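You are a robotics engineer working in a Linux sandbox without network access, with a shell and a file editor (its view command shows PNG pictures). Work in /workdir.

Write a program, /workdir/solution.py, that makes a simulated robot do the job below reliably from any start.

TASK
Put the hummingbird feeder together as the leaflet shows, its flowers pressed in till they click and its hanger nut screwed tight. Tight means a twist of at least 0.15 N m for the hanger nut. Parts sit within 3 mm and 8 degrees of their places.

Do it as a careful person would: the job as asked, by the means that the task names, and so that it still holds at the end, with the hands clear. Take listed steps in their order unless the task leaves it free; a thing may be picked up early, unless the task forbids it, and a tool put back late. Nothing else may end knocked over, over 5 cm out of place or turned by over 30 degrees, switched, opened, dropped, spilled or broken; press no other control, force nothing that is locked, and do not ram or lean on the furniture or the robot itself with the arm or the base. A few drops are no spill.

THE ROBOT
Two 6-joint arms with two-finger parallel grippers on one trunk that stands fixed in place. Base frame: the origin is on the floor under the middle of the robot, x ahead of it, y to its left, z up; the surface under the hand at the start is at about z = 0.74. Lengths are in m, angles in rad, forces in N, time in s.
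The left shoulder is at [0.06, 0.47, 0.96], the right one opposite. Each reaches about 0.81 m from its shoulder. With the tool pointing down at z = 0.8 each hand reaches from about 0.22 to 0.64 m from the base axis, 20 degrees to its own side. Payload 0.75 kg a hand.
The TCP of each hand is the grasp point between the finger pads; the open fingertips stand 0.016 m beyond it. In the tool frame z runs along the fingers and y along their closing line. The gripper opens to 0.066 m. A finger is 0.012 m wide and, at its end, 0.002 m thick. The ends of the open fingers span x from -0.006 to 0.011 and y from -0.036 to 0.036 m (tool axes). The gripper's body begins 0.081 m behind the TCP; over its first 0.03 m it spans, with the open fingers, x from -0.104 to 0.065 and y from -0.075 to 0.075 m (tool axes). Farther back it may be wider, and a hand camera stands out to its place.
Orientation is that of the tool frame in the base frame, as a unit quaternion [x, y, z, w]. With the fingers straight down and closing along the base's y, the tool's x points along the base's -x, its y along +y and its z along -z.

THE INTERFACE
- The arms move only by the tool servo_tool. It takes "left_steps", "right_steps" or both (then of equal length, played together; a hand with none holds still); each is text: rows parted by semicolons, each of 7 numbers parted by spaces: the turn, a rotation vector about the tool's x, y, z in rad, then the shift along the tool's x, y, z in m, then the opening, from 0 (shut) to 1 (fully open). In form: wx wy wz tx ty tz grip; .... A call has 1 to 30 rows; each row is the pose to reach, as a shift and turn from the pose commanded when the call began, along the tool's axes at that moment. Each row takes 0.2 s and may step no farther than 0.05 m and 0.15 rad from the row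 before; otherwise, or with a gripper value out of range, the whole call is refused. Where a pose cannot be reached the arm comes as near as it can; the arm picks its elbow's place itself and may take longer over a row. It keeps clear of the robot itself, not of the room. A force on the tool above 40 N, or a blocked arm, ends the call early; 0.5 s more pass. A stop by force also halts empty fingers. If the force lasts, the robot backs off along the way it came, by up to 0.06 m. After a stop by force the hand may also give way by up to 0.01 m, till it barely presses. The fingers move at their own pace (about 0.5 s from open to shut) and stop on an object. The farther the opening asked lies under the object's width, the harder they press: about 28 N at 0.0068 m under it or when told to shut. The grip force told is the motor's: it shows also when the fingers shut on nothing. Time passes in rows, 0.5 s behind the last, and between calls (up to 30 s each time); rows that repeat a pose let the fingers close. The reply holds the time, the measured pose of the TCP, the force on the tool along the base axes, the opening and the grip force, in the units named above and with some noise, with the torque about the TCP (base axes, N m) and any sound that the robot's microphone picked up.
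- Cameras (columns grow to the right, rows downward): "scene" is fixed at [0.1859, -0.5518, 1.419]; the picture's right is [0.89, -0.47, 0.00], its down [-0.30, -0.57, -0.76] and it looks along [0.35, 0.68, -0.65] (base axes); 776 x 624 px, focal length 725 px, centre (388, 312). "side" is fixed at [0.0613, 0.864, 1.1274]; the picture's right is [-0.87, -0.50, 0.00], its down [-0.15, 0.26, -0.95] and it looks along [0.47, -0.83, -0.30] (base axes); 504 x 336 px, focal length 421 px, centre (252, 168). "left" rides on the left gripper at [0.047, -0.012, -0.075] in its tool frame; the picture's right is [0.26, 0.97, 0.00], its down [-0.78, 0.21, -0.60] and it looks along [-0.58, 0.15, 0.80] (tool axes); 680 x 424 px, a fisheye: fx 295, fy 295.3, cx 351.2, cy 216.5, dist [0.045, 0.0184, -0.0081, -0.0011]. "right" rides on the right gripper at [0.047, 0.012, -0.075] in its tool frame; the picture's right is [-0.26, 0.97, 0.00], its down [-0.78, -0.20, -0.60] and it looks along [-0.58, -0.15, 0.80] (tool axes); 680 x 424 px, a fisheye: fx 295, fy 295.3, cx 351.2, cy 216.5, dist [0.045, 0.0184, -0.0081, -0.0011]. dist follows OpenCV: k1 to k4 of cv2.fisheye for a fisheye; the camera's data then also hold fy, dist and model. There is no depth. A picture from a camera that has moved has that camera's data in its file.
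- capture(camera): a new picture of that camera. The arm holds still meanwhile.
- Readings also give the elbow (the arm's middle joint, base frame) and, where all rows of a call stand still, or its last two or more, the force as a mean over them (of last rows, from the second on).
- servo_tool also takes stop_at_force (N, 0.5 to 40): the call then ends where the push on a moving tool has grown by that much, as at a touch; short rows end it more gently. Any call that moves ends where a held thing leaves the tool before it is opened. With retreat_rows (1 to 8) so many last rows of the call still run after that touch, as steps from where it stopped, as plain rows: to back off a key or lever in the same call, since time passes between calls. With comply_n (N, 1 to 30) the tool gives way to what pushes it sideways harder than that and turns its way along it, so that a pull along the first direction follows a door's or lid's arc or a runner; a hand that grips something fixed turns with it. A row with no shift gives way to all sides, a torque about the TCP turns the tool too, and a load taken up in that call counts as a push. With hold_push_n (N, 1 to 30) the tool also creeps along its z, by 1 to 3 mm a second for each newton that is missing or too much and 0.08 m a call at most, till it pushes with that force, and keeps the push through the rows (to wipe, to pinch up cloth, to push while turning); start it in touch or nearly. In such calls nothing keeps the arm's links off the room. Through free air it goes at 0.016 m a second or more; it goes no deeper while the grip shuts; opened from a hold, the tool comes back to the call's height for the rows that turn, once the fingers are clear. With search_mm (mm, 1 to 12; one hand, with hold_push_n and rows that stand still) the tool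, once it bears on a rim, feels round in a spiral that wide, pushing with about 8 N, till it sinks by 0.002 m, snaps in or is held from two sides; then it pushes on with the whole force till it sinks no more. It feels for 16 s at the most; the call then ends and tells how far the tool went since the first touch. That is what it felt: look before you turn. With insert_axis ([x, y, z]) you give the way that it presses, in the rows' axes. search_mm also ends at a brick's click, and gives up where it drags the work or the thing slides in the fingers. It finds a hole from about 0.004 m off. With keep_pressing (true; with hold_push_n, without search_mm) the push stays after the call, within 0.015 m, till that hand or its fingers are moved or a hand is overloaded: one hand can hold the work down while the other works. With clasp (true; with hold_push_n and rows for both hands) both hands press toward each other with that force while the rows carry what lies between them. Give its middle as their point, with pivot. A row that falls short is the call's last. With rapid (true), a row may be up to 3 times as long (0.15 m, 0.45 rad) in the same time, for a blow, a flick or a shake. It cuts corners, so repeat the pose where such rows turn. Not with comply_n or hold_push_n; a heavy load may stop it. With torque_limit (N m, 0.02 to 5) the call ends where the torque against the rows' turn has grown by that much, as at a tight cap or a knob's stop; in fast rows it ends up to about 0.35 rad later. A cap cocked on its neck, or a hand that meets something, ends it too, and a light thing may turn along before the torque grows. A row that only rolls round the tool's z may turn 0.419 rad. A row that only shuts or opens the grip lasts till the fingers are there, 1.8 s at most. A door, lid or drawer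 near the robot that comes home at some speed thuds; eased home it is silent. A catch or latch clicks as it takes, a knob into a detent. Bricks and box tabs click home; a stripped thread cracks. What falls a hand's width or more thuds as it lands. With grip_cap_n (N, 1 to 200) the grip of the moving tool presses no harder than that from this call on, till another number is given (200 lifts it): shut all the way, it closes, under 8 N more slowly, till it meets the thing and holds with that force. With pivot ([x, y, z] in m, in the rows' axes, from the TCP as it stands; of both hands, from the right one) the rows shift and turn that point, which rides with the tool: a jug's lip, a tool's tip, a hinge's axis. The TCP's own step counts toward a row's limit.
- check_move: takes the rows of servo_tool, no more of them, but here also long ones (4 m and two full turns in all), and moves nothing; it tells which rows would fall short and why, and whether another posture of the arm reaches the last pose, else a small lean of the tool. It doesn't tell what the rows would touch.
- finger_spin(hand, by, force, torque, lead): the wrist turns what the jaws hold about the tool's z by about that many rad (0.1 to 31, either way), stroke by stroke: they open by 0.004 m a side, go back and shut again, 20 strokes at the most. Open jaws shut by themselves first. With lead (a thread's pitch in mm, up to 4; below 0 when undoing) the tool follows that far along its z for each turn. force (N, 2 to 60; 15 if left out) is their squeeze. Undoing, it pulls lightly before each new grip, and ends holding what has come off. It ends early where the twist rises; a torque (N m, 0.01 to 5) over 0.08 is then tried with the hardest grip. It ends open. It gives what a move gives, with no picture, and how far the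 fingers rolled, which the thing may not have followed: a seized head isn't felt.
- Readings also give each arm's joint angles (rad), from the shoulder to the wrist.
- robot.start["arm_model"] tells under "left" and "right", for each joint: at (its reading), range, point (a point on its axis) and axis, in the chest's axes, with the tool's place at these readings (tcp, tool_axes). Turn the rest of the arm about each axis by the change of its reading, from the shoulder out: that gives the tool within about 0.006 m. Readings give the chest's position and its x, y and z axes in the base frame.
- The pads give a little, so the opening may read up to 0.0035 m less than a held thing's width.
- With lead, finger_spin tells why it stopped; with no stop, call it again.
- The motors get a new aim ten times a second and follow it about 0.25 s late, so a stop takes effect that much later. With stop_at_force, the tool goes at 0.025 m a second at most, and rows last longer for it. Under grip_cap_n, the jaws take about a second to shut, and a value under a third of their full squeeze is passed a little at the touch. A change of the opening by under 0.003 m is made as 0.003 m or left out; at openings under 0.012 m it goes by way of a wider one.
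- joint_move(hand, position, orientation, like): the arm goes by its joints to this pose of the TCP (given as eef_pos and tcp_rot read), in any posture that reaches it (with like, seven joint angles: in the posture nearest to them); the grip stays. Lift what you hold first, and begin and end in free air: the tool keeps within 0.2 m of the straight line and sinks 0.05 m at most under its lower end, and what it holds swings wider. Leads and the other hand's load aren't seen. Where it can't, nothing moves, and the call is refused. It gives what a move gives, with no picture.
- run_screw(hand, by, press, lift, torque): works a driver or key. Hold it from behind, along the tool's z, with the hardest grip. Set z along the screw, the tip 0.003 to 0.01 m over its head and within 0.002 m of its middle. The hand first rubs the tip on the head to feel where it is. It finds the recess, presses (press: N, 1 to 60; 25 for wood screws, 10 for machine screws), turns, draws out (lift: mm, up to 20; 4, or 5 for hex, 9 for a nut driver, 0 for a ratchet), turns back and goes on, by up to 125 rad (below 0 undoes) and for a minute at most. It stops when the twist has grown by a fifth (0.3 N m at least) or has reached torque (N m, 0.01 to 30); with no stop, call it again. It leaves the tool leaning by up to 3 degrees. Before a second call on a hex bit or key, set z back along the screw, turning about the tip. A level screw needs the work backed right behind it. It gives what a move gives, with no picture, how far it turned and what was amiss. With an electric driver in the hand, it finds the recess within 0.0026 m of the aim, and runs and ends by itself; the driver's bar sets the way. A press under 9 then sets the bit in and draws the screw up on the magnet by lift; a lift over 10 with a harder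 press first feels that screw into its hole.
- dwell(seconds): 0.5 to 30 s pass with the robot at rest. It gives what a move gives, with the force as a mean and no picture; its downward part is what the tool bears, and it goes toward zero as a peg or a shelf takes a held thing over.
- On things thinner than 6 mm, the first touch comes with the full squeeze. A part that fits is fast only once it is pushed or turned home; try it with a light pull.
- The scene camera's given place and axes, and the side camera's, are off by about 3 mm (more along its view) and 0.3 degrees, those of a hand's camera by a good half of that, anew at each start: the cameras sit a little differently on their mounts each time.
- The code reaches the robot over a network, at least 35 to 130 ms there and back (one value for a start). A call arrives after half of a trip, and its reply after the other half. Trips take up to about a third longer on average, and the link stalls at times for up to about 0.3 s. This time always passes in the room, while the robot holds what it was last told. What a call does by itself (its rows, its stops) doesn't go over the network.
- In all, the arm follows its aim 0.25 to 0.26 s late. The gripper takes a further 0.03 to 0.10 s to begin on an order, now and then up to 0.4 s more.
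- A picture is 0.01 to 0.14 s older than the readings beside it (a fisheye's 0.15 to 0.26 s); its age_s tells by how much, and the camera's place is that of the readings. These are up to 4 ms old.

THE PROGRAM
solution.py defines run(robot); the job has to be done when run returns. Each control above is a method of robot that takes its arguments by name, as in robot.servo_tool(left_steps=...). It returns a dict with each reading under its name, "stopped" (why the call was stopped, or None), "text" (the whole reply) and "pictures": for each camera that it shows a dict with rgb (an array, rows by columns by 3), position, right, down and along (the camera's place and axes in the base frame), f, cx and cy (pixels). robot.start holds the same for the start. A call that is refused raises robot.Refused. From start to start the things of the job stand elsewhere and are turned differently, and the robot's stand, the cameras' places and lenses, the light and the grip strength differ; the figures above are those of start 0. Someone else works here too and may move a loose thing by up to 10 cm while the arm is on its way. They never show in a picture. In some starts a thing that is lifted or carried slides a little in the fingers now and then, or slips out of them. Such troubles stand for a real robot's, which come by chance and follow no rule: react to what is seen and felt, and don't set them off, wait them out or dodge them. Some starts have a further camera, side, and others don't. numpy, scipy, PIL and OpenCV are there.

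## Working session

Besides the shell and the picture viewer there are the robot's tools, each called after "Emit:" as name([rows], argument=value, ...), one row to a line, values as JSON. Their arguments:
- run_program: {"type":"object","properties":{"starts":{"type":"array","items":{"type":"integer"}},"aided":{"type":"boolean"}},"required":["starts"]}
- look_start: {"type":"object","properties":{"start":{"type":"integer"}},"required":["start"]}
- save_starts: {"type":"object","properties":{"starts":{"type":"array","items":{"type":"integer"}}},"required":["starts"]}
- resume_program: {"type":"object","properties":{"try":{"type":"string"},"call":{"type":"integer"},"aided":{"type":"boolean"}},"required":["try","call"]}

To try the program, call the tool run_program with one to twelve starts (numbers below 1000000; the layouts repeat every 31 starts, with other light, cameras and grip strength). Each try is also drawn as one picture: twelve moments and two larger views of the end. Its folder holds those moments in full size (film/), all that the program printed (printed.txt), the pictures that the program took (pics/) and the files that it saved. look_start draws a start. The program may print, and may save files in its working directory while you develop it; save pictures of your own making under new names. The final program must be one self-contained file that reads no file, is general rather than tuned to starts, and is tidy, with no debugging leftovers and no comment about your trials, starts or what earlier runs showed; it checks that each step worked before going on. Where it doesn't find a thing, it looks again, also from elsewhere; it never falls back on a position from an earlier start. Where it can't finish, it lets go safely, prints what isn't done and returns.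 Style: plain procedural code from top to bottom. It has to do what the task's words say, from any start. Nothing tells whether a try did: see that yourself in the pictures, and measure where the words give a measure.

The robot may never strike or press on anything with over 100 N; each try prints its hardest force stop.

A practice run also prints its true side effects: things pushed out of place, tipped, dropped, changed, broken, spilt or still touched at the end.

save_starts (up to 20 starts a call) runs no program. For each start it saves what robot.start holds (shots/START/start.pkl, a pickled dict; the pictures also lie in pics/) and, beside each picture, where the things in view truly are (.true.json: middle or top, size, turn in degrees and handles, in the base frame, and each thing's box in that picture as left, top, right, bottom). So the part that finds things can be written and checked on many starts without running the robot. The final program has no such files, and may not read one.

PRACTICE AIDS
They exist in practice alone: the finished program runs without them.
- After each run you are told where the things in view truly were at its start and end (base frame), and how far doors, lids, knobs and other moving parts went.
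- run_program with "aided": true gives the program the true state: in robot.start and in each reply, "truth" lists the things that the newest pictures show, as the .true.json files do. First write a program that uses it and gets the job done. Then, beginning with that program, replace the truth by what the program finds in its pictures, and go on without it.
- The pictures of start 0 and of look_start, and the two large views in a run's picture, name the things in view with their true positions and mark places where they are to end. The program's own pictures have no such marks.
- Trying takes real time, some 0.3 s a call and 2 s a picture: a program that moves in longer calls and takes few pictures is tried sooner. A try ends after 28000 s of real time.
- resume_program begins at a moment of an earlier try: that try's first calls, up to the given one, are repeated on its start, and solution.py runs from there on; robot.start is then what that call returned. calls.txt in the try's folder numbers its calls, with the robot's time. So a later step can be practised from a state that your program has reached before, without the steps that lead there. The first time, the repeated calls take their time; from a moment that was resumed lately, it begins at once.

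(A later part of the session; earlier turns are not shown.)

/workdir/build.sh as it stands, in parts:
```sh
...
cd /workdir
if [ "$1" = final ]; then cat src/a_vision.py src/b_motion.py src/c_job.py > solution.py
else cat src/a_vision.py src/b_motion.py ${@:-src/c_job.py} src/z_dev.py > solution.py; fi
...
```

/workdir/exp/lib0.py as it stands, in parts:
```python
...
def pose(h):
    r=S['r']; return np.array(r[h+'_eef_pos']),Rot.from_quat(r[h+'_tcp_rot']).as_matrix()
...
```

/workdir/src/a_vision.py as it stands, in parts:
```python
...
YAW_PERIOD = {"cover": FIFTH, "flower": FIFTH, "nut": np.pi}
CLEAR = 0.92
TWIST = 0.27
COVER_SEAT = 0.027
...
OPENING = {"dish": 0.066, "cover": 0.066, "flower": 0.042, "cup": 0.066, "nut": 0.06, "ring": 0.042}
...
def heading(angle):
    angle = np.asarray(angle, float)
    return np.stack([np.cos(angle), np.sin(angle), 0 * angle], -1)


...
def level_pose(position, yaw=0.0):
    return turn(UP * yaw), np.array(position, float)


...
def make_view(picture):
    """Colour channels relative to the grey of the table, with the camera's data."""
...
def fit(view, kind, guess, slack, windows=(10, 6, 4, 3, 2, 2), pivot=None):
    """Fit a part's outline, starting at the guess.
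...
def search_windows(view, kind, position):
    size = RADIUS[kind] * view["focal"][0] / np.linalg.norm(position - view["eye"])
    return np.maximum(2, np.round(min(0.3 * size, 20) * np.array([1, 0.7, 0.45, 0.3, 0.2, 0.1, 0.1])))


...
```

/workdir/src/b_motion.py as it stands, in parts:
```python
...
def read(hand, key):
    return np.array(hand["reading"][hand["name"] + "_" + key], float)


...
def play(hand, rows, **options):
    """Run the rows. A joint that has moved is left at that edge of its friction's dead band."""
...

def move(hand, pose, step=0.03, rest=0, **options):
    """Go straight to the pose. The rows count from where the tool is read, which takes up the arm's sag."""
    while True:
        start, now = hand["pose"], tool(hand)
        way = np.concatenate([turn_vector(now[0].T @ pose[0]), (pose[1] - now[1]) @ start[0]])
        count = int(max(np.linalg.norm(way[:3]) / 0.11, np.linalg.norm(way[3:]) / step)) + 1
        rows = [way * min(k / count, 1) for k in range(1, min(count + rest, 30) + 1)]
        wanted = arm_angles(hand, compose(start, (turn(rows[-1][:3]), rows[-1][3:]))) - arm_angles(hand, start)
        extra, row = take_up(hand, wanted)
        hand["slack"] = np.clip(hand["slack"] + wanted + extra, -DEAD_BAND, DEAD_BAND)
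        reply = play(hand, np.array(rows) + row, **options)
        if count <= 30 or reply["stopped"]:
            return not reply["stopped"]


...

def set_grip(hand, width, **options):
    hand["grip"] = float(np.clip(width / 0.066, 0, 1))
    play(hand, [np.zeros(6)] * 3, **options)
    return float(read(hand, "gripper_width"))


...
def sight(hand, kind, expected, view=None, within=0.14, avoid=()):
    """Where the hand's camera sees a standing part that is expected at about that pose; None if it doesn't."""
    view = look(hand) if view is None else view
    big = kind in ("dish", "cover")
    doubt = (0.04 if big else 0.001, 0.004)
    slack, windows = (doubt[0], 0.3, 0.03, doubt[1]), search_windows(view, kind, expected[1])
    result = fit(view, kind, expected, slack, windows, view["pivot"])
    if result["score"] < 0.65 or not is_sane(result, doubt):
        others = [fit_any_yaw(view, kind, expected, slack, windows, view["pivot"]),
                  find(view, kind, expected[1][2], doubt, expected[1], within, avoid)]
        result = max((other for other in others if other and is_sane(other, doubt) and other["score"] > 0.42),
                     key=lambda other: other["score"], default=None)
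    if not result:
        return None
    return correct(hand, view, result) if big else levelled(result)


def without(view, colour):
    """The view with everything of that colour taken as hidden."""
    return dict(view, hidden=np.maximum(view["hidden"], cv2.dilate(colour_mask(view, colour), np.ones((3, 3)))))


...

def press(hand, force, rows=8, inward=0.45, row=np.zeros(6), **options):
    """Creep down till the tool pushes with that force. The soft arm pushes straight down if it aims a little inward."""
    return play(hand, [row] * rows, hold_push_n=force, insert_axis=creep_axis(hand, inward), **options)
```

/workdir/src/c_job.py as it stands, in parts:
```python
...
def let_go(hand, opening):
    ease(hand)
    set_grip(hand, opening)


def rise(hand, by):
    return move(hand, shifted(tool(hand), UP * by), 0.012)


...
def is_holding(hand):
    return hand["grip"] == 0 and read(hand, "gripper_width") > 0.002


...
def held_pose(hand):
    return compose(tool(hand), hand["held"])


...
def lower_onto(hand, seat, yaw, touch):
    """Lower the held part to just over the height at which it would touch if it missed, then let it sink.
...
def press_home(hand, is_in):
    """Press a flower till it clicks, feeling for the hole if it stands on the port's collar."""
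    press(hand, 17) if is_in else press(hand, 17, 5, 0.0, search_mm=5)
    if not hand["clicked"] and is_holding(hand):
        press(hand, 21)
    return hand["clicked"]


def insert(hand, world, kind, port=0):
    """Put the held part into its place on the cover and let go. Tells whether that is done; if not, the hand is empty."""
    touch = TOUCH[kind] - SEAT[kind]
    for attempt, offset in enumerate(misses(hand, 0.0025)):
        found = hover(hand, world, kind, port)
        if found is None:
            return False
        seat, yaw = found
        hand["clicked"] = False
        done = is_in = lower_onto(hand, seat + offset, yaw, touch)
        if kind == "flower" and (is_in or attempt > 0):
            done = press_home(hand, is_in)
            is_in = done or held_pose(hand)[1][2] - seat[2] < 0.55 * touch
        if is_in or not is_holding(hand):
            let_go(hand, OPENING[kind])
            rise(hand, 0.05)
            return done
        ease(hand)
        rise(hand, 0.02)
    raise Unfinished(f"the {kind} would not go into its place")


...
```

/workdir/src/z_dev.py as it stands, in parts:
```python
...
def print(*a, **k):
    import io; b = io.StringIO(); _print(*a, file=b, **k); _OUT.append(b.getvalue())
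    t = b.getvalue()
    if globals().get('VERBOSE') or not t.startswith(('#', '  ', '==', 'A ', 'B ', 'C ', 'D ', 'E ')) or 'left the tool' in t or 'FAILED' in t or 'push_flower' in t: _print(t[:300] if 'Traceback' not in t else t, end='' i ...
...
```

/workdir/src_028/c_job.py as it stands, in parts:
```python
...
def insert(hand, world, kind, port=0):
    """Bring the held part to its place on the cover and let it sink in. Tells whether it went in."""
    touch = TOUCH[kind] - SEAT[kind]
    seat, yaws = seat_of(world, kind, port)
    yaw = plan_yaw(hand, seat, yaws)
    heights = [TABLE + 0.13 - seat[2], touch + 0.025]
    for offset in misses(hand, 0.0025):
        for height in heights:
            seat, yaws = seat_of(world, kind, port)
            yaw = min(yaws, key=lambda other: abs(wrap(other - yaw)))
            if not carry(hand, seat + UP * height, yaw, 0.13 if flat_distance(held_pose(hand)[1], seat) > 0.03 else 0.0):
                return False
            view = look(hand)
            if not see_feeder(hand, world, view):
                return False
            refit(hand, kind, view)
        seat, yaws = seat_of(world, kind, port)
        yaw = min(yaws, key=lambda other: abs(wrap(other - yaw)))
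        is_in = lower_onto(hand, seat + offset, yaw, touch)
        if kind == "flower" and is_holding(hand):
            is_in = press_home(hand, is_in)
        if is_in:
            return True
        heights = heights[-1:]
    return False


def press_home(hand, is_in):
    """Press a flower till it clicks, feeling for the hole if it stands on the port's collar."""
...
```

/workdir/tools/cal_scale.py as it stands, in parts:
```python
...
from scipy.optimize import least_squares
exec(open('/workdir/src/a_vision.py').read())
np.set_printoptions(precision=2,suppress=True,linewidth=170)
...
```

```bash
cd /workdir; cat > tools/ftilt.py <<'EOF'
# tilt of each flower around its snap
import sys,pickle,glob,numpy as np
np.set_printoptions(precision=1,suppress=True,linewidth=200)
runs=sorted(sum([glob.glob('runs/%s*'%r) for r in sys.argv[1:]],[]))
for run in runs:
    try: L=pickle.load(open(run+'/log.pkl','rb'))
    except: continue
    print(run)
    for i,(k,a,e) in enumerate(L):
        if 'snap' in e.get('text','').split('truth')[0]:
            h='left' if 'left_steps' in a else 'right'; p=np.array(e[h+'_eef_pos']); s=''
            for j in range(i-6,i+5):
                T=[t for t in L[j][2].get('truth') or [] if t['name']=='flower port' and np.linalg.norm((np.array(t['centre'])-p)[:2])<0.02]
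                s+=(' |' if j in(i,i+1) else '')+(' %2d/%3d'%(T[0]['tilt'],T[0]['foot_top_z'][0]*1e3) if T else '   -   ')
            print('  %d %s push %s%s %s w %.1f->%.1f'%(i,h[0],a.get('hold_push_n'),'s' if 'search_mm' in a else ' ',s,L[i-1][2].get(h+'_gripper_width',0)*1e3,e[h+'_gripper_width']*1e3))
EOF
python3 tools/ftilt.py 033 035
```

```text
runs/033_start6
  110 r push 17    5/804  4/790  4/785  4/784  4/772  4/772 |  3/771 |  3/771  3/772  0/772  0/772 w 23.0->23.0
  162 r push 21    1/789  1/787  1/783  2/782  2/779  2/772 |  7/770 |  4/771  4/771  0/772  0/772 w 23.1->23.1
  195 r push 17    1/787  1/785  1/784  1/784  0/773  0/773 |  0/772 |  0/772  1/772  0/772  0/772 w 23.3->23.3
  233 r push 17    0/783  1/783  1/782  1/782  0/773  0/773 |  1/772 |  0/772  0/772  0/772  0/772 w 23.3->23.1
  270 r push 17    3/795  3/787  3/783  3/782  3/772  3/772 |  2/772 |  2/772  2/772  0/772  0/772 w 23.0->23.0
runs/033_start7
  114 l push 17    1/794  1/791  1/787  1/787  1/773  1/773 |  1/772 |  1/772  1/773  0/772  0/772 w 21.2->21.2
  146 l push 17    1/788  1/784  1/783  1/781  1/773  1/773 |  0/772 |  1/772  1/773  0/772  0/772 w 22.7->22.7
  180 l push 17    2/786  2/785  2/784  2/783  2/773  2/773 |  1/772 |  2/772  3/773  0/772  0/772 w 22.9->22.9
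  237 r push 17    6/784  6/783  6/782  6/779  5/772  5/772 |  4/771 |  4/771  4/771  0/772  0/772 w 22.5->22.7
  275 r push 17    3/793  3/791  3/791  3/785  2/773  2/773 |  1/772 |  1/772  2/772  0/772  0/772 w 22.9->22.9
runs/033_start8
  146 l push 17    1/790  1/786  1/785  1/783  1/773  1/773 |  3/771 |  2/772  1/772  0/772  0/772 w 22.6->22.6
  178 l push 17    1/794  1/786  1/784  1/782  1/773  1/773 |  2/772 |  1/772  0/772  0/772  0/772 w 23.0->23.0
  214 r push 17    7/785  6/783  6/782  7/781  6/773  6/772 |  7/770 |  8/770  8/770  0/772  0/772 w 22.1->21.8
  246 r push 17    0/788  1/787  1/786  1/782  0/773  0/773 |  0/772 |  0/772  0/772  0/772  0/772 w 23.0->23.0
  298 r push 17    1/793  2/793  1/786  1/785  2/773  1/773 |  2/771 |  1/772  0/772  0/772  0/772 w 21.4->21.4
runs/033_start9
  113 r push 17    2/791  2/786  2/786  2/782  3/773  2/773 |  2/771 |  1/772  1/772  0/772  0/772 w 21.3->21.3
  161 r push 17    3/784  3/784  3/783  3/782  3/772  3/772 |  3/771 |  2/771  2/772  0/772  0/772 w 21.1->21.1
  192 r push 17    5/804  5/793  5/785  5/783  5/772  5/772 |  5/771 |  5/771  5/771  0/772  0/772 w 22.1->22.1
  228 r push 17    2/790  2/786  2/784  2/783  2/773  2/773 |  2/772 |  1/772  1/772  0/772  0/772 w 22.8->22.8
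  260 r push 17    4/785  4/784  4/782  4/779  4/772  3/772 |  2/772 |  1/772  1/773  0/772  0/772 w 20.9->20.9
runs/035_start10
  117 r push 17    4/795  4/790  4/785  4/783  4/772  4/772 |  4/771 |  4/771  3/771  0/772  0/772 w 22.7->22.7
  152 r push 17    3/787  3/787  4/785  4/783  4/772  4/772 |  4/771 |  4/771  4/771  0/772  0/772 w 22.1->21.8
  186 r push 17    2/786  2/783  1/781  2/781  1/773  1/773 |  1/772 |  1/772  1/772  0/772  0/772 w 22.9->22.9
  230 r push 17s   4/797  3/787  3/785  4/784  4/780  5/779 |  1/772 |  1/772  1/772  0/772  0/772 w 21.8->21.8
  259 r push 17    1/808  1/796  1/790  1/785  1/773  1/773 |  1/772 |  1/772  1/772  0/772  0/772 w 21.6->21.4
runs/035_start11
  195 l push 17    4/786  3/784  3/782  3/781  4/772  4/772 |  4/771 |  3/771  2/772  0/772  0/772 w 23.1->23.1
  236 r push 17    3/787  3/785  3/784  3/783  3/772  3/773 |  5/770 |  5/771  5/771  0/772  0/772 w 22.5->22.2
  285 r push 17s   1/783  1/791  1/786  1/785  1/784  2/779 |  2/771 |  3/771  2/772  0/772  0/772 w 21.5->21.5
  315 r push 17    2/802  3/792  3/785  3/782  3/772  2/773 |  1/772 |  1/772  1/772  0/772  0/772 w 21.6->21.5
  364 r push 17    2/799  2/789  2/785  2/781  2/773  2/773 |  3/771 |  1/772  0/772  0/772  0/772 w 22.8->22.8
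runs/035_start12
  114 r push 17    4/784  4/785  4/784  4/782  4/772  4/772 |  5/771 |  5/771  5/771  0/772  0/772 w 22.2->22.0
  151 r push 17    4/789  4/786  4/784  4/784  3/772  3/772 |  2/771 |  2/771  2/771  0/772  0/772 w 21.5->21.4
  193 r push 17    1/786  1/784  1/783  1/782  1/773  1/773 |  0/772 |  0/772  1/772  0/772  0/772 w 23.0->23.0
  237 r push 17    5/785  5/784  5/783  5/781  5/772  5/772 |  5/771 |  5/771  5/771  0/772  0/772 w 22.7->22.6
  283 r push 17    3/781  3/781  3/780  3/780  3/773  3/773 |  2/772 |  1/772  1/772  0/772  0/772 w 21.4->21.2
runs/035_start13
  119 r push 17    2/787  2/786  2/785  2/782  2/773  2/773 |  2/772 |  1/772  1/772  0/772  0/772 w 22.0->21.8
  157 r push 17    1/786  1/785  1/783  1/781  1/773  1/773 |  1/772 |  0/772  0/772  0/772  0/772 w 23.2->23.2
  188 r push 17    4/794  4/789  4/785  4/784  4/772  4/772 |  3/771 |  0/772  1/772  0/772  0/772 w 22.2->22.4
  229 r push 17    2/789  3/787  2/786  2/782  2/773  2/773 |  1/772 |  1/772  1/772  0/772  0/772 w 21.6->21.2
  275 r push 17s   2/796  2/787  3/783  3/783  3/782  3/779 |  0/772 |  0/772  0/772  0/772  0/772 w 21.2->21.0
runs/035_start14
  133 r push 21    5/794  5/786  5/783  6/772  6/772  6/771 |  1/772 |  0/772  0/772  0/772  0/772 w 22.1->21.5
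  176 r push 17s   2/793  2/789  2/786  2/783  1/782  2/780 |  0/772 |  0/772  0/772  0/772  0/772 w 21.2->21.1
  215 r push 17    2/785  2/784  2/782  2/781  2/773  2/773 |  2/771 |  1/772  1/772  0/772  0/772 w 22.7->22.7
  253 r push 17    3/785  3/785  2/783  2/781  3/773  3/773 |  2/771 |  0/772  1/772  0/772  0/772 w 23.0->23.0
  288 r push 17    2/794  2/787  2/784  2/783  3/773  3/773 |  2/772 |  1/772  0/772  0/772  0/772 w 23.3->23.3
runs/035_start15
  119 r push 17    4/790  4/786  4/785  4/784  4/772  4/772 |  5/771 |  4/771  3/771  0/772  0/772 w 22.3->22.3
  150 r push 17    3/808  3/798  3/790  3/783  3/772  3/772 |  4/771 |  2/771  2/772  0/772  0/772 w 21.3->21.3
  184 r push 17    2/790  2/788  2/787  2/784  2/773  2/773 |  3/771 |  0/772  0/772  0/772  0/772 w 21.1->21.1
  232 l push 18    0/773  0/773  0/773  0/773  0/773  0/773 |  3/771 |  0/772  0/772  0/772  0/772 w 17.1->17.1
  265 r push 17    2/789  2/784  2/782  1/781  2/773  2/773 |  3/771 |  1/772  1/772  0/772  0/772 w 22.7->22.7
runs/035_start16
  128 r push 17    1/797  1/789  1/786  1/782  1/773  1/773 |  0/772 |  1/772  1/772  0/772  0/772 w 22.6->22.6
  162 r push 17    5/783  5/781  5/779  5/778  5/772  5/772 |  4/771 |  4/771  5/771  0/772  0/772 w 20.7->20.7
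  203 r push 17    1/787  1/784  0/784  0/782  0/773  0/773 |  1/772 |  0/772  1/772  0/772  0/772 w 22.9->22.9
  249 r push 17s   3/790  3/786  3/784  3/783  3/783  3/779 |  0/772 |  0/772  0/772  0/772  0/772 w 21.8->21.5
  281 r push 17    1/788  0/788  0/787  1/785  1/773  1/773 |  0/772 |  1/772  1/772  0/772  0/772 w 21.5->21.5
runs/035_start17
  130 r push 17s   0/791  0/787  0/785  1/784  0/784  1/780 |  3/771 |  2/771  2/771  0/772  0/772 w 22.7->22.7
  162 r push 17    3/788  3/786  3/785  2/784  2/773  2/773 |  3/771 |  1/772  1/772  0/772  0/772 w 21.6->21.6
  209 r push 17s   2/792  3/789  3/788  3/785  3/782  3/779 |  0/772 |  0/772  0/772  0/772  0/772 w 21.6->21.6
  247 r push 17    1/796  1/787  1/787  1/785  1/773  1/773 |  1/772 |  1/772  1/772  0/772  0/772 w 23.0->23.0
  289 r push 17s   2/806  2/792  2/785  3/784  3/782  3/779 |  2/772 |  2/772  1/772  0/772  0/772 w 21.2->21.2
```

```bash
cd /workdir; sed -n 1,45p runs/035_start11/dev.txt | cut -c1-220; cat tools/ov.py | head -30
```

```text
#14 locate holder right [ 406.  -167.8  733.8] sc 0.88 true [ 411. -158.  740.] tilt0 lift 0.0 tilt [0. 0.]
== state survey at call 14
#18 locate dish left [458.  113.9 740. ] sc 0.72 true [459. 118. 740.] tilt0 lift -2.8 tilt [2.9 2.6]
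#26  reach dish tilt 0 [ 3.2 -1.4  9.5] sc 0.67
#29  refit dish w4.6 True d[ 0.5  0.2 -0.6] rot[-0.2 -0.  -0. ] sc 0.48 / cover 
#44 locate dish left [325.   75.1 740. ] sc 0.70 true [328.  81. 740.] tilt0 lift -4.8 tilt [2.8 2.7]
#50 locate cover left [498.7 395.6 740. ] sc 0.94 true [498. 394. 740.] tilt0 lift 0.5 tilt [2.5 2.4]
#58  reach cover tilt 0 [2.  0.6 8.6] sc 0.80
#61  refit cover w29.3 True d[-0.1  0.3  0. ] rot[-0.  -0.2 -0.1] sc 0.75 / cover 0.75
#79 locate dish left [324.7  75.4 740. ] sc 0.82 true [328.  81. 740.] tilt0 lift -3.9 tilt [2.9 2.7]
#85 locate cover left [496.7 394.9 740. ] sc 0.94 true [495. 394. 740.] tilt0 lift 0.2 tilt [2.6 2.3]
#94  reach cover tilt 0 [3.2 0.4 7.7] sc 0.80
#97  refit cover w28.3 True d[0.2 0.2 0.1] rot[ 0.1  0.  -0. ] sc 0.76 / cover 0.76
#114 locate dish left [324.   75.5 740. ] sc 0.69 true [328.  81. 740.] tilt0 lift -4.1 tilt [2.8 2.8]
#120 locate cover left [494.5 394.4 740. ] sc 0.94 true [493. 394. 740.] tilt0 lift 0.3 tilt [2.5 2.4]
#130  reach cover tilt 0 [ 2.2 -0.4  7.6] sc 0.80
#133  refit cover w29.3 True d[ 0.3  0.2 -0. ] rot[-0.   0.   0.1] sc 0.78 / cover 0.78
#139  refit cover w29.3 True d[0.3 0.1 0. ] rot[-0.1  0.1  0.2] sc 0.73 / cover 0.73
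#139  hover est [  3.4  10.3 102.1] tilt 4.6 true [ 4.8  8.8 93. ] tilt 4 ERR cover [-1.4  1.5  9.1]
#150  lowered cover True end [-5.3 -0.9  0.8]
== state fit_cover at call 154
#157 locate cover left [319.8  81.  767. ] sc 0.91 true [323.  86. 767.] tilt0 lift -3.1 tilt [2.8 2.8]
#160 locate cover right [321.7  85.2 767. ] sc 0.90 true [323.  86. 767.] tilt0 lift 4.0 tilt [ 2.4 -1.6]
#163 locate flower left [401.8 -70.9 746.4] sc 0.86 0.31 true [403. -64. 749.] tilt0 lift -3.1 tilt [2.8 2.8]
#172  reach flower tilt 23 [ 2.2 -1.2  8. ] sc 0.64
#175  refit flower w23.1 True d[-0.6 -0.4  0.2] rot[-0.8 -0.  -2.2] sc 0.58 / cover 
#178  refit flower w23.1 True d[-0.3 -0.4  0.2] rot[-0.8 -0.  -2.3] sc 0.64 / cover 0.71
#180  refit flower w23.1 True d[-0.3 -0.3  0.1] rot[-0.4 -0.  -1.4] sc 0.61 / cover 0.71
#180  hover est [ 1.6 -0.3 33.3] tilt 0.4 true [ 1.9 -0.5 32. ] tilt 4 ERR flower [-0.3  0.2  1.3]
#194  lowered flower True end [ 0.5 -0.4  1.4]
   [195 servo_tool] heard: snap
#203 locate flower right [ 410.9 -108.6  746.7] sc 0.17 0.93 true [ 407. -110.  749.] tilt0 lift 4.0 tilt [ 2.4 -1.6]
#212  reach flower tilt 23 [2.7 0.5 7.7] sc 0.67
#215  refit flower w22.5 True d[ 0.2 -0.9 -0.2] rot[-0.5  0.  -1.5] sc 0.64 / cover 
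#218  refit flower w22.5 True d[ 0.3 -0.9 -0.2] rot[-0.6  0.  -1.6] sc 0.62 / cover 0.80
#220  refit flower w22.5 True d[ 0.2 -0.9 -0.2] rot[-0.5  0.  -1.4] sc 0.55 / cover 0.62
#220  hover est [ 1.   6.6 31.9] tilt 0.4 true [ 1.2  5.8 31. ] tilt 3 ERR flower [-0.2  0.7  0.9]
#235  lowered flower True end [ 1.1 -0.4  0.1]
   [236 servo_tool] heard: snap
#243 locate flower right [ 413.9 -158.1  745.4] sc 0.32 0.25 0.91 true [ 410. -158.  749.] tilt0 lift 2.6 tilt [ 3.  -1.4]
#254  reach flower tilt 25 [2.1 0.2 9.2] sc 0.50 0.26
#257  refit flower w21.6 True d[ 1.3  1.8 -4.7] rot[-6.8  1.5 -2. ] sc 0.63 / cover 
#260  refit flower w21.5 True d[ 1.1  1.9 -4.4] rot[-6.9  0.4 -2.5] sc 0.70 / cover 0.71
#262  refit flower w21.6 True d[ 1.4  1.8 -4.7] rot[-6.1  0.8 -2.4] sc 0.66 / cover 0.59
#262  hover est [ 2.7  3.5 31.4] tilt 1.1 true [ 3.8  3.6 30. ] tilt 1 ERR flower [-1.1 -0.1  1.4]
# ov.py run out cols scale crop|- tag-prefixes...   draws fits over the run's pictures
import sys,glob,pickle,cv2,numpy as np,os
run=glob.glob('/workdir/runs/%s*'%sys.argv[1])[0]; out,cols,scale,crop=sys.argv[2],int(sys.argv[3]),float(sys.argv[4]),sys.argv[5]
V=pickle.load(open(run+'/fits.pkl','rb')); files=sorted(glob.glob(run+'/pics/*.png')); L=pickle.load(open(run+'/log.pkl','rb'))
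tags=[p['tag'] for k,a,e in L if k!='start' for p in e['pics'].values()]
files=[f for f in files if not os.path.basename(f).startswith('000_')][-len(tags):]
F=dict(zip(tags,files)); ims=[]
want=[int(w) for w in sys.argv[6:]]
for t in tags:
    if want and int(t[:3]) not in want: continue
    im=cv2.imread(F[t]); x0,y0,x1,y1=(0,0,im.shape[1],im.shape[0]) if crop=='-' else map(int,crop.split(','))
    im=cv2.resize(im[y0:y1,x0:x1],None,fx=scale,fy=scale,interpolation=cv2.INTER_CUBIC if scale>1 else cv2.INTER_AREA); txt=t
    for v in V:
        if v['tag']!=t: continue
        for f in v['fits'].values():
            txt+=' %s %.2f'%(f['kind'],f['score'])
            for uv,ok,sh in zip(f['uv'],f['ok'],f['shown']):
                p=(uv-[x0,y0]+.5)*scale-.5
                if sh and abs(p).max()<5000: cv2.circle(im,tuple(int(x) for x in np.round(p*16)),16,(0,255,0) if ok else (255,0,0),-1,cv2.LINE_AA,4)
    cv2.putText(im,txt,(3,14),0,0.45,(255,0,255),1); ims.append(im)
H=max(i.shape[0] for i in ims);W=max(i.shape[1] for i in ims)
ims=[cv2.copyMakeBorder(i,0,H-i.shape[0],0,W-i.shape[1],0) for i in ims]
while len(ims)%cols: ims.append(np.zeros_like(ims[0]))
cv2.imwrite(out,np.vstack([np.hstack(ims[i:i+cols]) for i in range(0,len(ims),cols)])); print(tags if not want else '')
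```

```bash
cd /workdir; python3 tools/ov.py 035_start11 view/a.png 2 0.9 - 64 65 100 101 136 137 138; grep -n capture runs/035_start11/calls.txt | sed -n 8,26p
```

```text
20:20 33.9 s capture
22:22 36.0 s capture
26:26 39.7 s capture
29:29 42.9 s capture
44:44 63.3 s capture
47:47 66.3 s capture
50:50 71.4 s capture
52:52 73.4 s capture
54:54 75.3 s capture
58:58 79.0 s capture
61:61 82.0 s capture
65:65 90.7 s capture
79:79 117.4 s capture
82:82 120.4 s capture
85:85 125.5 s capture
87:87 127.5 s capture
89:89 129.4 s capture
93:93 133.0 s capture
97:97 137.2 s capture
```

View /workdir/view/a.png

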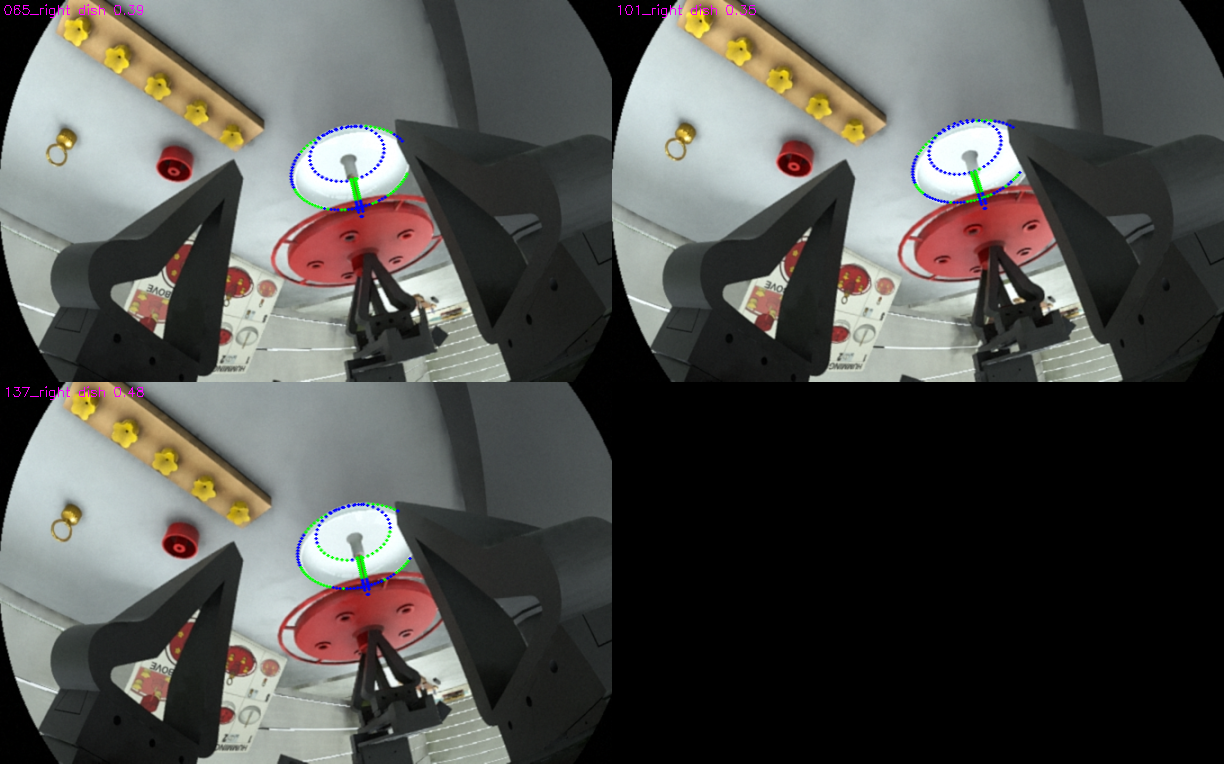

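```bash
cd /workdir; cat tools/vis.py | head -60; cat > tools/scores.py <<'EOF'
# distribution of fit scores by kind and camera
import sys,pickle,glob,numpy as np
runs=sorted(sum([glob.glob('runs/%s*'%r) for r in sys.argv[1:]],[]))
for run in runs:
    V=pickle.load(open(run+'/fits.pkl','rb')); s=''
    for v in V:
        if v['tag'] and 'scene' not in v['tag'] and 'dish' in v['fits']: s+=' %s%s:%.2f'%(v['tag'][:3],v['tag'][4],v['fits']['dish']['score'])
    print(run[5:],s)
EOF
python3 tools/scores.py 029 033 035
```

```text
import numpy as np, cv2, pickle
from scipy.spatial.transform import Rotation as Rot
from scipy.ndimage import map_coordinates, gaussian_filter1d
UP=np.array([0,0,1.])
def unit(v): return v/np.linalg.norm(v,axis=-1,keepdims=True)
def rv(w): return Rot.from_rotvec(w).as_matrix()
def camR(pic): 
    R=np.stack([pic['right'],pic['down'],pic['along']],1); u,_,v=np.linalg.svd(R); return u@v
def pix(pic,P):
    Q=(P-pic['position'])@camR(pic)
    if 'dist' not in pic: return Q[...,:2]/Q[...,2:]*pic['f']+[pic['cx'],pic['cy']]
    r=np.hypot(Q[...,0],Q[...,1])+1e-12; t=np.arctan2(r,Q[...,2]); k=pic['dist']
    d=t*(1+k[0]*t**2+k[1]*t**4+k[2]*t**6+k[3]*t**8)/r
    return Q[...,:2]*d[...,None]*[pic['f'],pic['fy']]+[pic['cx'],pic['cy']]
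def ray(pic,uv):
    q=(np.asarray(uv,float)-[pic['cx'],pic['cy']])/[pic['f'],pic.get('fy',pic['f'])]
    if 'dist' in pic:
        d=np.linalg.norm(q,axis=-1,keepdims=True)+1e-12; t=d.copy(); k=pic['dist']
        for _ in range(12): t=d/(1+k[0]*t**2+k[1]*t**4+k[2]*t**6+k[3]*t**8)
        Q=np.concatenate([q/d*np.sin(t),np.cos(t)],-1)
    else: Q=unit(np.concatenate([q,np.ones_like(q[...,:1])],-1))
    return Q@camR(pic).T
def onplane(pic,uv,z):
    d=ray(pic,uv); return pic['position']+d*((z-pic['position'][2])/d[...,2:])
def pics_of(run):
    L=pickle.load(open(f'/workdir/runs/{run}/log.pkl','rb')); out=[]; last=None
    for i,(k,a,d) in enumerate(L):
        if 'left_eef_pos' in d: last=d
        for c,p in d['pics'].items():
            p=dict(p); p['cam']=c; p['i']=i; p['read']=last; out.append(p)
    return out
def rectify(pic,centre,half,n=600,z=None):
    g=np.linspace(-half,half,n); X,Y=np.meshgrid(-g,-g,indexing='ij')
    P=np.stack([X+centre[0],Y+centre[1],0*X+centre[2]],-1); uv=pix(pic,P).astype(np.float32)
    return cv2.remap(pic['rgb'],uv[...,0],uv[...,1],cv2.INTER_CUBIC)
029_start1  011l:0.74 013l:0.68 015l:0.63 019l:0.61 022l:0.47 037l:0.83 040l:0.70 059r:0.71
029_start2  011l:0.69 013l:0.68 015l:0.65 019l:0.63 022l:0.48 037l:0.69 040l:0.67 058r:0.48
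029_start4  014l:0.69 016l:0.72 018l:0.80 022l:0.77 025l:0.51 040l:0.85 043l:0.86 063r:0.70
029_start5  012l:0.96 014l:0.83 016l:0.90 021l:0.85 024l:0.52 038l:0.87 041l:0.93 060r:0.73
033_start6  013l:0.92 015l:0.87 017l:0.83 022l:0.78 025l:0.52 039l:0.91 042l:0.91 060r:0.68
033_start7  016l:0.93 018l:0.87 020l:0.87 025l:0.85 028l:0.52 043l:0.93 046l:0.75 064r:0.90
033_start8  013l:0.62 015l:0.57 017l:0.03 021l:0.68 023l:0.63 025l:0.61 029l:0.86 032l:0.45 038l:0.66 040l:0.64 043l:0.61 045l:0.61 047l:0.62 051l:0.76 054l:0.45 068l:0.73 071l:0.66 096r:0.64
033_start9  012l:0.93 014l:0.90 016l:0.90 020l:0.70 024l:0.49 040l:0.93 043l:0.92 061r:0.76
035_start10  012l:0.73 016l:0.73 018l:0.71 020l:0.82 024l:0.85 027l:0.56 042l:0.69 045l:0.65 063r:0.88
035_start11  018l:0.72 020l:0.68 022l:0.71 026l:0.67 029l:0.48 044l:0.70 047l:0.83 065r:0.39 079l:0.82 082l:0.78 101r:0.35 114l:0.69 117l:0.88 137r:0.48
035_start12  013l:0.91 015l:0.86 017l:0.86 021l:0.82 024l:0.51 040r:0.88 044l:0.92 063r:0.48
035_start13  012l:0.67 014l:0.82 016l:0.74 020l:0.71 023l:0.46 037l:0.86 040l:0.81 059r:0.52
035_start14  018l:0.96 020l:0.17 024l:0.92 026l:0.96 028l:0.86 030l:0.88 042l:0.86 045l:0.58 059l:0.94 062l:0.93 083r:0.82
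035_start15  011r:0.87 014l:0.95 016l:0.03 019l:0.70 021l:0.94 023l:0.93 025l:0.89 028l:0.90 031l:0.50 045l:0.94 048l:0.93 066r:0.79
035_start16  013l:0.93 015l:0.93 017l:0.05 021l:0.95 023l:0.93 025l:0.89 029l:0.88 032l:0.49 049r:0.96 054l:0.93 078r:0.88
035_start17  013l:0.93 015l:0.89 017l:0.80 022l:0.68 025l:0.50 039l:0.94 042l:0.93 064r:0.74
```

```bash
cd /workdir; cat > tools/offl.py <<'EOF'
# offline access to a run's pictures with the program's own functions
import sys,glob,pickle,os,cv2,numpy as np
src=''.join(open('/workdir/src/'+f).read() for f in ('a_vision.py','b_motion.py','c_job.py')); exec(src)
np.set_printoptions(precision=1,suppress=True,linewidth=200)
def load(run):
    run=glob.glob('/workdir/runs/%s*'%run)[0]
    V=pickle.load(open(run+'/fits.pkl','rb')); L=pickle.load(open(run+'/log.pkl','rb'))
    P={p['tag']:p for k,a,e in L if k!='start' for p in e['pics'].values()}
    files=[f for f in sorted(glob.glob(run+'/pics/*.png')) if not os.path.basename(f).startswith('000_')][-len(P):]
    for t,f in zip(P,files): P[t]['file']=f
    return L,{v['tag']:v for v in V},P
def view_of(P,V,tag,kind=None):
    p=dict(P[tag]); p['rgb']=cv2.imread(p['file'])[...,::-1]; v=make_view(p)
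    if kind: v['axes'],v['eye']=V[tag]['fits'][kind]['cam']
    v['pivot']=v['eye']+0.09*v['axes'][:,2]
    return v
EOF
cat > tools/t_watch.py <<'EOF'
exec(open('/workdir/tools/offl.py').read())
for run,tag in [('029_start1',59),('029_start2',58),('029_start4',63),('033_start6',60),('033_start8',96),('035_start11',65),('035_start11',101),('035_start11',137),('035_start12',63),('035_start13',59),('035_start17',64)]:
    L,V,P=load(run+('' if run[-2] in '0123456789' else '')); tag='%03d_right'%tag
    v=view_of(P,V,tag,'dish'); pose=V[tag]['fits']['dish']['pose']; s=''
    for w in (v,without(v,'red')):
        for d in (0,0.015,0.05,0.08):
            sc=[]
            for a in ((0,) if d==0 else (0,1.5,3,4.5)):
                g=level_pose(pose[1]+heading(a)*d)
                r=fit(w,'dish',g,(0.04,0.3,0.03,0.004),search_windows(w,'dish',g[1]),w['pivot']); sc.append(r['score'])
            s+=' %s'%' '.join('%.2f'%x for x in sc)+' |'
        s+='|'
    print(run,tag,s)
EOF
python3 tools/t_watch.py
```

```text
029_start1 059_right  0.70 | 0.70 0.70 0.70 0.70 | 0.16 0.86 0.85 0.24 | 0.13 0.19 0.19 0.16 || 0.65 | 0.65 0.65 0.65 0.65 | 0.38 0.83 0.39 0.19 | 0.07 0.19 0.13 0.16 ||
029_start2 058_right  0.51 | 0.51 0.51 0.51 0.51 | 0.08 0.63 0.51 0.26 | 0.15 0.14 0.13 0.10 || 0.50 | 0.50 0.50 0.50 0.50 | 0.05 0.64 0.51 0.17 | 0.07 0.11 0.10 0.10 ||
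029_start4 063_right  0.69 | 0.69 0.69 0.69 0.69 | 0.20 0.86 0.57 0.69 | 0.11 0.19 0.17 0.08 || 0.68 | 0.68 0.68 0.68 0.68 | 0.47 0.85 0.69 0.68 | 0.06 0.12 0.11 0.08 ||
033_start6 060_right  0.68 | 0.68 0.68 0.68 0.68 | 0.18 0.16 0.14 0.68 | 0.13 0.17 0.16 0.20 || 0.75 | 0.75 0.75 0.75 0.75 | 0.12 0.17 0.32 0.45 | 0.11 0.07 0.08 0.20 ||
033_start8 096_right  0.52 | 0.52 0.52 0.52 0.52 | 0.09 0.14 0.10 0.16 | 0.13 0.19 0.13 0.08 || 0.57 | 0.57 0.57 0.57 0.57 | 0.09 0.06 0.52 0.14 | 0.11 0.11 0.13 0.07 ||
035_start11 065_right  0.41 | 0.41 0.41 0.41 0.41 | 0.10 0.57 0.36 0.40 | 0.11 0.13 0.15 0.09 || 0.43 | 0.43 0.43 0.43 0.43 | 0.06 0.11 0.31 0.14 | 0.08 0.06 0.13 0.12 ||
035_start11 101_right  0.36 | 0.35 0.36 0.38 0.36 | 0.11 0.49 0.19 0.25 | 0.09 0.13 0.18 0.03 || 0.39 | 0.39 0.39 0.39 0.40 | 0.14 0.55 0.44 0.07 | 0.08 0.05 0.11 0.03 ||
035_start11 137_right  0.50 | 0.50 0.50 0.50 0.50 | 0.08 0.12 0.36 0.50 | 0.10 0.12 0.18 0.13 || 0.55 | 0.55 0.55 0.55 0.55 | 0.07 0.09 0.30 0.24 | 0.07 0.08 0.13 0.13 ||
035_start12 063_right  0.48 | 0.48 0.48 0.47 0.48 | 0.10 0.59 0.32 0.47 | 0.14 0.13 0.15 0.21 || 0.46 | 0.46 0.47 0.46 0.46 | 0.06 0.61 0.29 0.18 | 0.11 0.12 0.09 0.17 ||
035_start13 059_right  0.51 | 0.51 0.51 0.51 0.51 | 0.11 0.70 0.51 0.16 | 0.10 0.14 0.16 0.20 || 0.50 | 0.50 0.50 0.50 0.50 | 0.07 0.71 0.50 0.17 | 0.09 0.14 0.07 0.20 ||
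035_start17 064_right  0.74 | 0.74 0.74 0.74 0.74 | 0.16 0.24 0.17 0.74 | 0.14 0.16 0.15 0.26 || 0.82 | 0.82 0.82 0.82 0.82 | 0.11 0.11 0.32 0.82 | 0.06 0.12 0.11 0.26 ||
```

```bash
cd /workdir; cat > tools/scores2.py <<'EOF'
import sys,glob,re,numpy as np,collections
runs=sorted(sum([glob.glob('runs/%s*'%r) for r in sys.argv[1:]],[]))
D=collections.defaultdict(list)
for run in runs:
    for l in open(run+'/dev.txt'):
        m=re.match(r'#(\d+) +(locate|reach|refit|nut) (\w+)?.*? sc ([\d. ]*)(/ cover ([\d. ]*))?',l)
        tag=run[5:]+':'+(m.group(1) if m else '')
        if m:
            sc=[float(x) for x in m.group(4).split()]
            if sc: D[m.group(2)+' '+(m.group(3) or '')].append((max(sc),tag))
            if m.group(6) and m.group(3)!='cover': D['feeder with '+m.group(3)].append((float(m.group(6)),tag))
        m=re.match(r' +seated\? (\w+) \d (\w+) ([\d. ]*)',l)
        if m: D['seated '+m.group(1)+' '+m.group(2)].append((min([float(x) for x in m.group(3).split()] or [0]),run[5:]))
for k,v in sorted(D.items()):
    v.sort(); print('%-22s n%3d med %.2f  low:'%(k,len(v),v[len(v)//2][0]),' '.join('%.2f(%s)'%(a,b.replace('_start','/')) for a,b in v[:5]))
EOF
python3 tools/scores2.py 029 033 035
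```

```text
feeder with cup        n 33 med 0.53  low: 0.43(029/5:330) 0.47(033/6:305) 0.47(033/7:305) 0.48(029/2:279) 0.49(033/8:325)
feeder with flower     n178 med 0.68  low: 0.39(029/5:166) 0.41(029/5:171) 0.48(033/7:171) 0.50(033/6:224) 0.53(035/14:281)
feeder with nut        n 34 med 0.64  low: 0.56(033/7:351) 0.57(029/5:367) 0.57(035/13:339) 0.58(033/9:326) 0.59(029/1:302)
locate cover           n 66 med 0.89  low: 0.68(033/8:306) 0.68(035/10:267) 0.69(035/13:283) 0.69(035/14:295) 0.69(035/15:273)
locate cup             n 16 med 0.95  low: 0.92(035/13:288) 0.94(029/1:251) 0.94(029/5:313) 0.94(033/8:309) 0.94(035/10:271)
locate dish            n 40 med 0.88  low: 0.61(033/8:43) 0.62(033/8:13) 0.64(033/8:40) 0.67(035/13:12) 0.68(033/8:21)
locate flower          n 80 med 0.88  low: 0.74(029/4:119) 0.75(029/1:84) 0.79(033/8:153) 0.80(029/4:152) 0.81(029/2:114)
locate holder          n 16 med 0.80  low: 0.52(035/12:8) 0.58(033/7:13) 0.61(029/4:10) 0.61(033/8:8) 0.61(035/17:8)
locate nut             n 16 med 0.89  low: 0.75(029/2:293) 0.79(035/16:327) 0.82(035/11:418) 0.82(035/14:336) 0.86(029/1:284)
nut                    n277 med 0.71  low: 0.53(033/6:421) 0.53(035/13:474) 0.54(029/2:620) 0.54(029/4:647) 0.56(029/1:600)
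reach cover            n 18 med 0.80  low: 0.74(035/10:56) 0.78(029/2:51) 0.78(029/4:56) 0.78(033/8:89) 0.79(029/5:53)
reach cup              n 16 med 0.90  low: 0.60(029/4:264) 0.82(033/6:299) 0.85(035/14:313) 0.86(029/2:271) 0.86(035/11:386)
reach dish             n 21 med 0.76  low: 0.03(033/8:17) 0.03(035/15:16) 0.05(035/16:17) 0.17(035/14:20) 0.61(029/1:19)
reach flower           n 80 med 0.72  low: 0.42(029/5:125) 0.50(035/11:254) 0.58(029/1:93) 0.58(033/8:163) 0.58(035/13:91)
reach nut              n 16 med 0.70  low: 0.62(035/13:331) 0.64(035/12:342) 0.65(033/7:343) 0.66(033/9:318) 0.67(029/2:302)
refit cover            n 34 med 0.74  low: 0.67(029/4:59) 0.67(035/13:61) 0.68(033/6:56) 0.68(035/13:55) 0.69(033/6:62)
refit cup              n 49 med 0.78  low: 0.53(033/9:290) 0.62(033/9:292) 0.62(035/11:392) 0.62(035/11:394) 0.63(035/10:287)
refit dish             n 17 med 0.50  low: 0.45(033/8:32) 0.45(033/8:54) 0.46(035/13:23) 0.47(029/1:22) 0.48(029/2:22)
refit flower           n258 med 0.68  low: 0.52(029/1:96) 0.53(033/7:260) 0.54(029/5:128) 0.55(029/4:232) 0.55(029/4:95)
refit nut              n 50 med 0.65  low: 0.56(033/6:350) 0.56(035/16:339) 0.57(029/2:310) 0.57(035/13:337) 0.57(035/13:339)
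seated flower True     n 84 med 0.88  low: 0.73(035/13) 0.74(029/2) 0.78(033/8) 0.78(035/12) 0.78(035/12)
```

```bash
cd /workdir; cp -r src src_035; python3 - <<'EOF'
import re
def sub(path, a, b):
    s=open(path).read(); assert s.count(a)==1,(path,a,s.count(a)); open(path,'w').write(s.replace(a,b))
A,B,C='src/a_vision.py','src/b_motion.py','src/c_job.py'
sub(A,'TWIST = 0.27','TWIST = 0.29')
sub(B,'''    doubt = (0.04 if big else 0.001, 0.004)
''','''    doubt, least = ((0.04, 0.004), 0.3) if big else ((0.001, 0.004), 0.42)
''')
sub(B,'other["score"] > 0.42),','other["score"] > least),')
sub(B,'row=np.zeros(6), **options):','row=STILL, **options):')
sub(B,'play(hand, [np.zeros(6)] * 3, **options)','play(hand, [STILL] * 3)')
sub(B,'def set_grip(hand, width, **options):','def set_grip(hand, width):')
sub(B,'def move(hand, pose, step=0.03, rest=0, **options):','def move(hand, pose, step=0.03, rest=0):')
sub(B,'reply = play(hand, np.array(rows) + row, **options)','reply = play(hand, np.array(rows) + row)')
sub(A,'CLEAR = 0.92\n','STILL = np.zeros(6)\nCLEAR = 0.92\n')
sub(C,'''    press(hand, 17) if is_in else press(hand, 17, 5, 0.0, search_mm=5)
    if not hand["clicked"] and is_holding(hand):
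        press(hand, 21)
    return hand["clicked"]
''','''    if is_in:
        press(hand, 17)
    else:
        press(hand, 17, 5, 0.0, search_mm=5)
    if not hand["clicked"] and is_holding(hand):
        press(hand, 21)
''')
sub(C,'''        done = is_in = lower_onto(hand, seat + offset, yaw, touch)
        if kind == "flower" and (is_in or attempt > 0):
            done = press_home(hand, is_in)
            is_in = done or held_pose(hand)[1][2] - seat[2] < 0.55 * touch
        if is_in or not is_holding(hand):
            let_go(hand, OPENING[kind])
            rise(hand, 0.05)
            return done
''','''        is_in = lower_onto(hand, seat + offset, yaw, touch)
        if kind == "flower" and is_holding(hand) and (is_in or attempt > 0):
            press_home(hand, is_in)
            is_in = hand["clicked"] or held_pose(hand)[1][2] - seat[2] < 0.55 * touch
        if is_in or not is_holding(hand):
            let_go(hand, OPENING[kind])
            rise(hand, 0.05)
            return hand["clicked"] if kind == "flower" else is_in
''')
EOF
grep -n "def fit_flowers" -A34 src/c_job.py | head -5; python3 - <<'EOF'
import re
s=''.join(open('/workdir/src/'+f).read() for f in ('a_vision.py','b_motion.py','c_job.py'))
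for n in re.findall(r'^([A-Z_]+) =',s,re.M)+re.findall(r'^def (\w+)',s,re.M):
    c=len(re.findall(r'\b'+n+r'\b',s))
    if c<3: print(n,c,end='; ')
print(); print([ (i+1,len(l)) for i,l in enumerate(s.split('\n')) if len(l)>120])
EOF
```

```text
424:def fit_flowers(hands, world):
425-    for hand in hands:
426-        inspect([hand], world)
427-        if hand is hands[0]:
428-            park(hand)
TABLE_X 2; TABLE_Y 2; PORT_TOP 2; SLOT_PITCH 2; YAW_PERIOD 2; TWIST 2; GRASP_TILT 2; turn_vector 2; crossing 2; in_flower 2; in_nut 2; nut_outline 2; measure_edges 2; search_pattern 2; candidates 2; make_hand 2; calibrate_mount 2; correct 2; without 2; guesses 2; survey 2; choose_site 2; plan_grasp 2; bring_dish 2; fit_cover 2; hover 2; press_home 2; push_flower 2; fit_flowers 2; measure_nut 2; approach_nut 2; grip_ring 2; screw_nut 2; run 1; 
[(229, 130), (289, 124), (301, 121), (392, 133), (448, 125), (496, 123), (603, 125), (759, 122), (773, 122), (776, 122), (855, 123), (937, 129), (1032, 122)]
```

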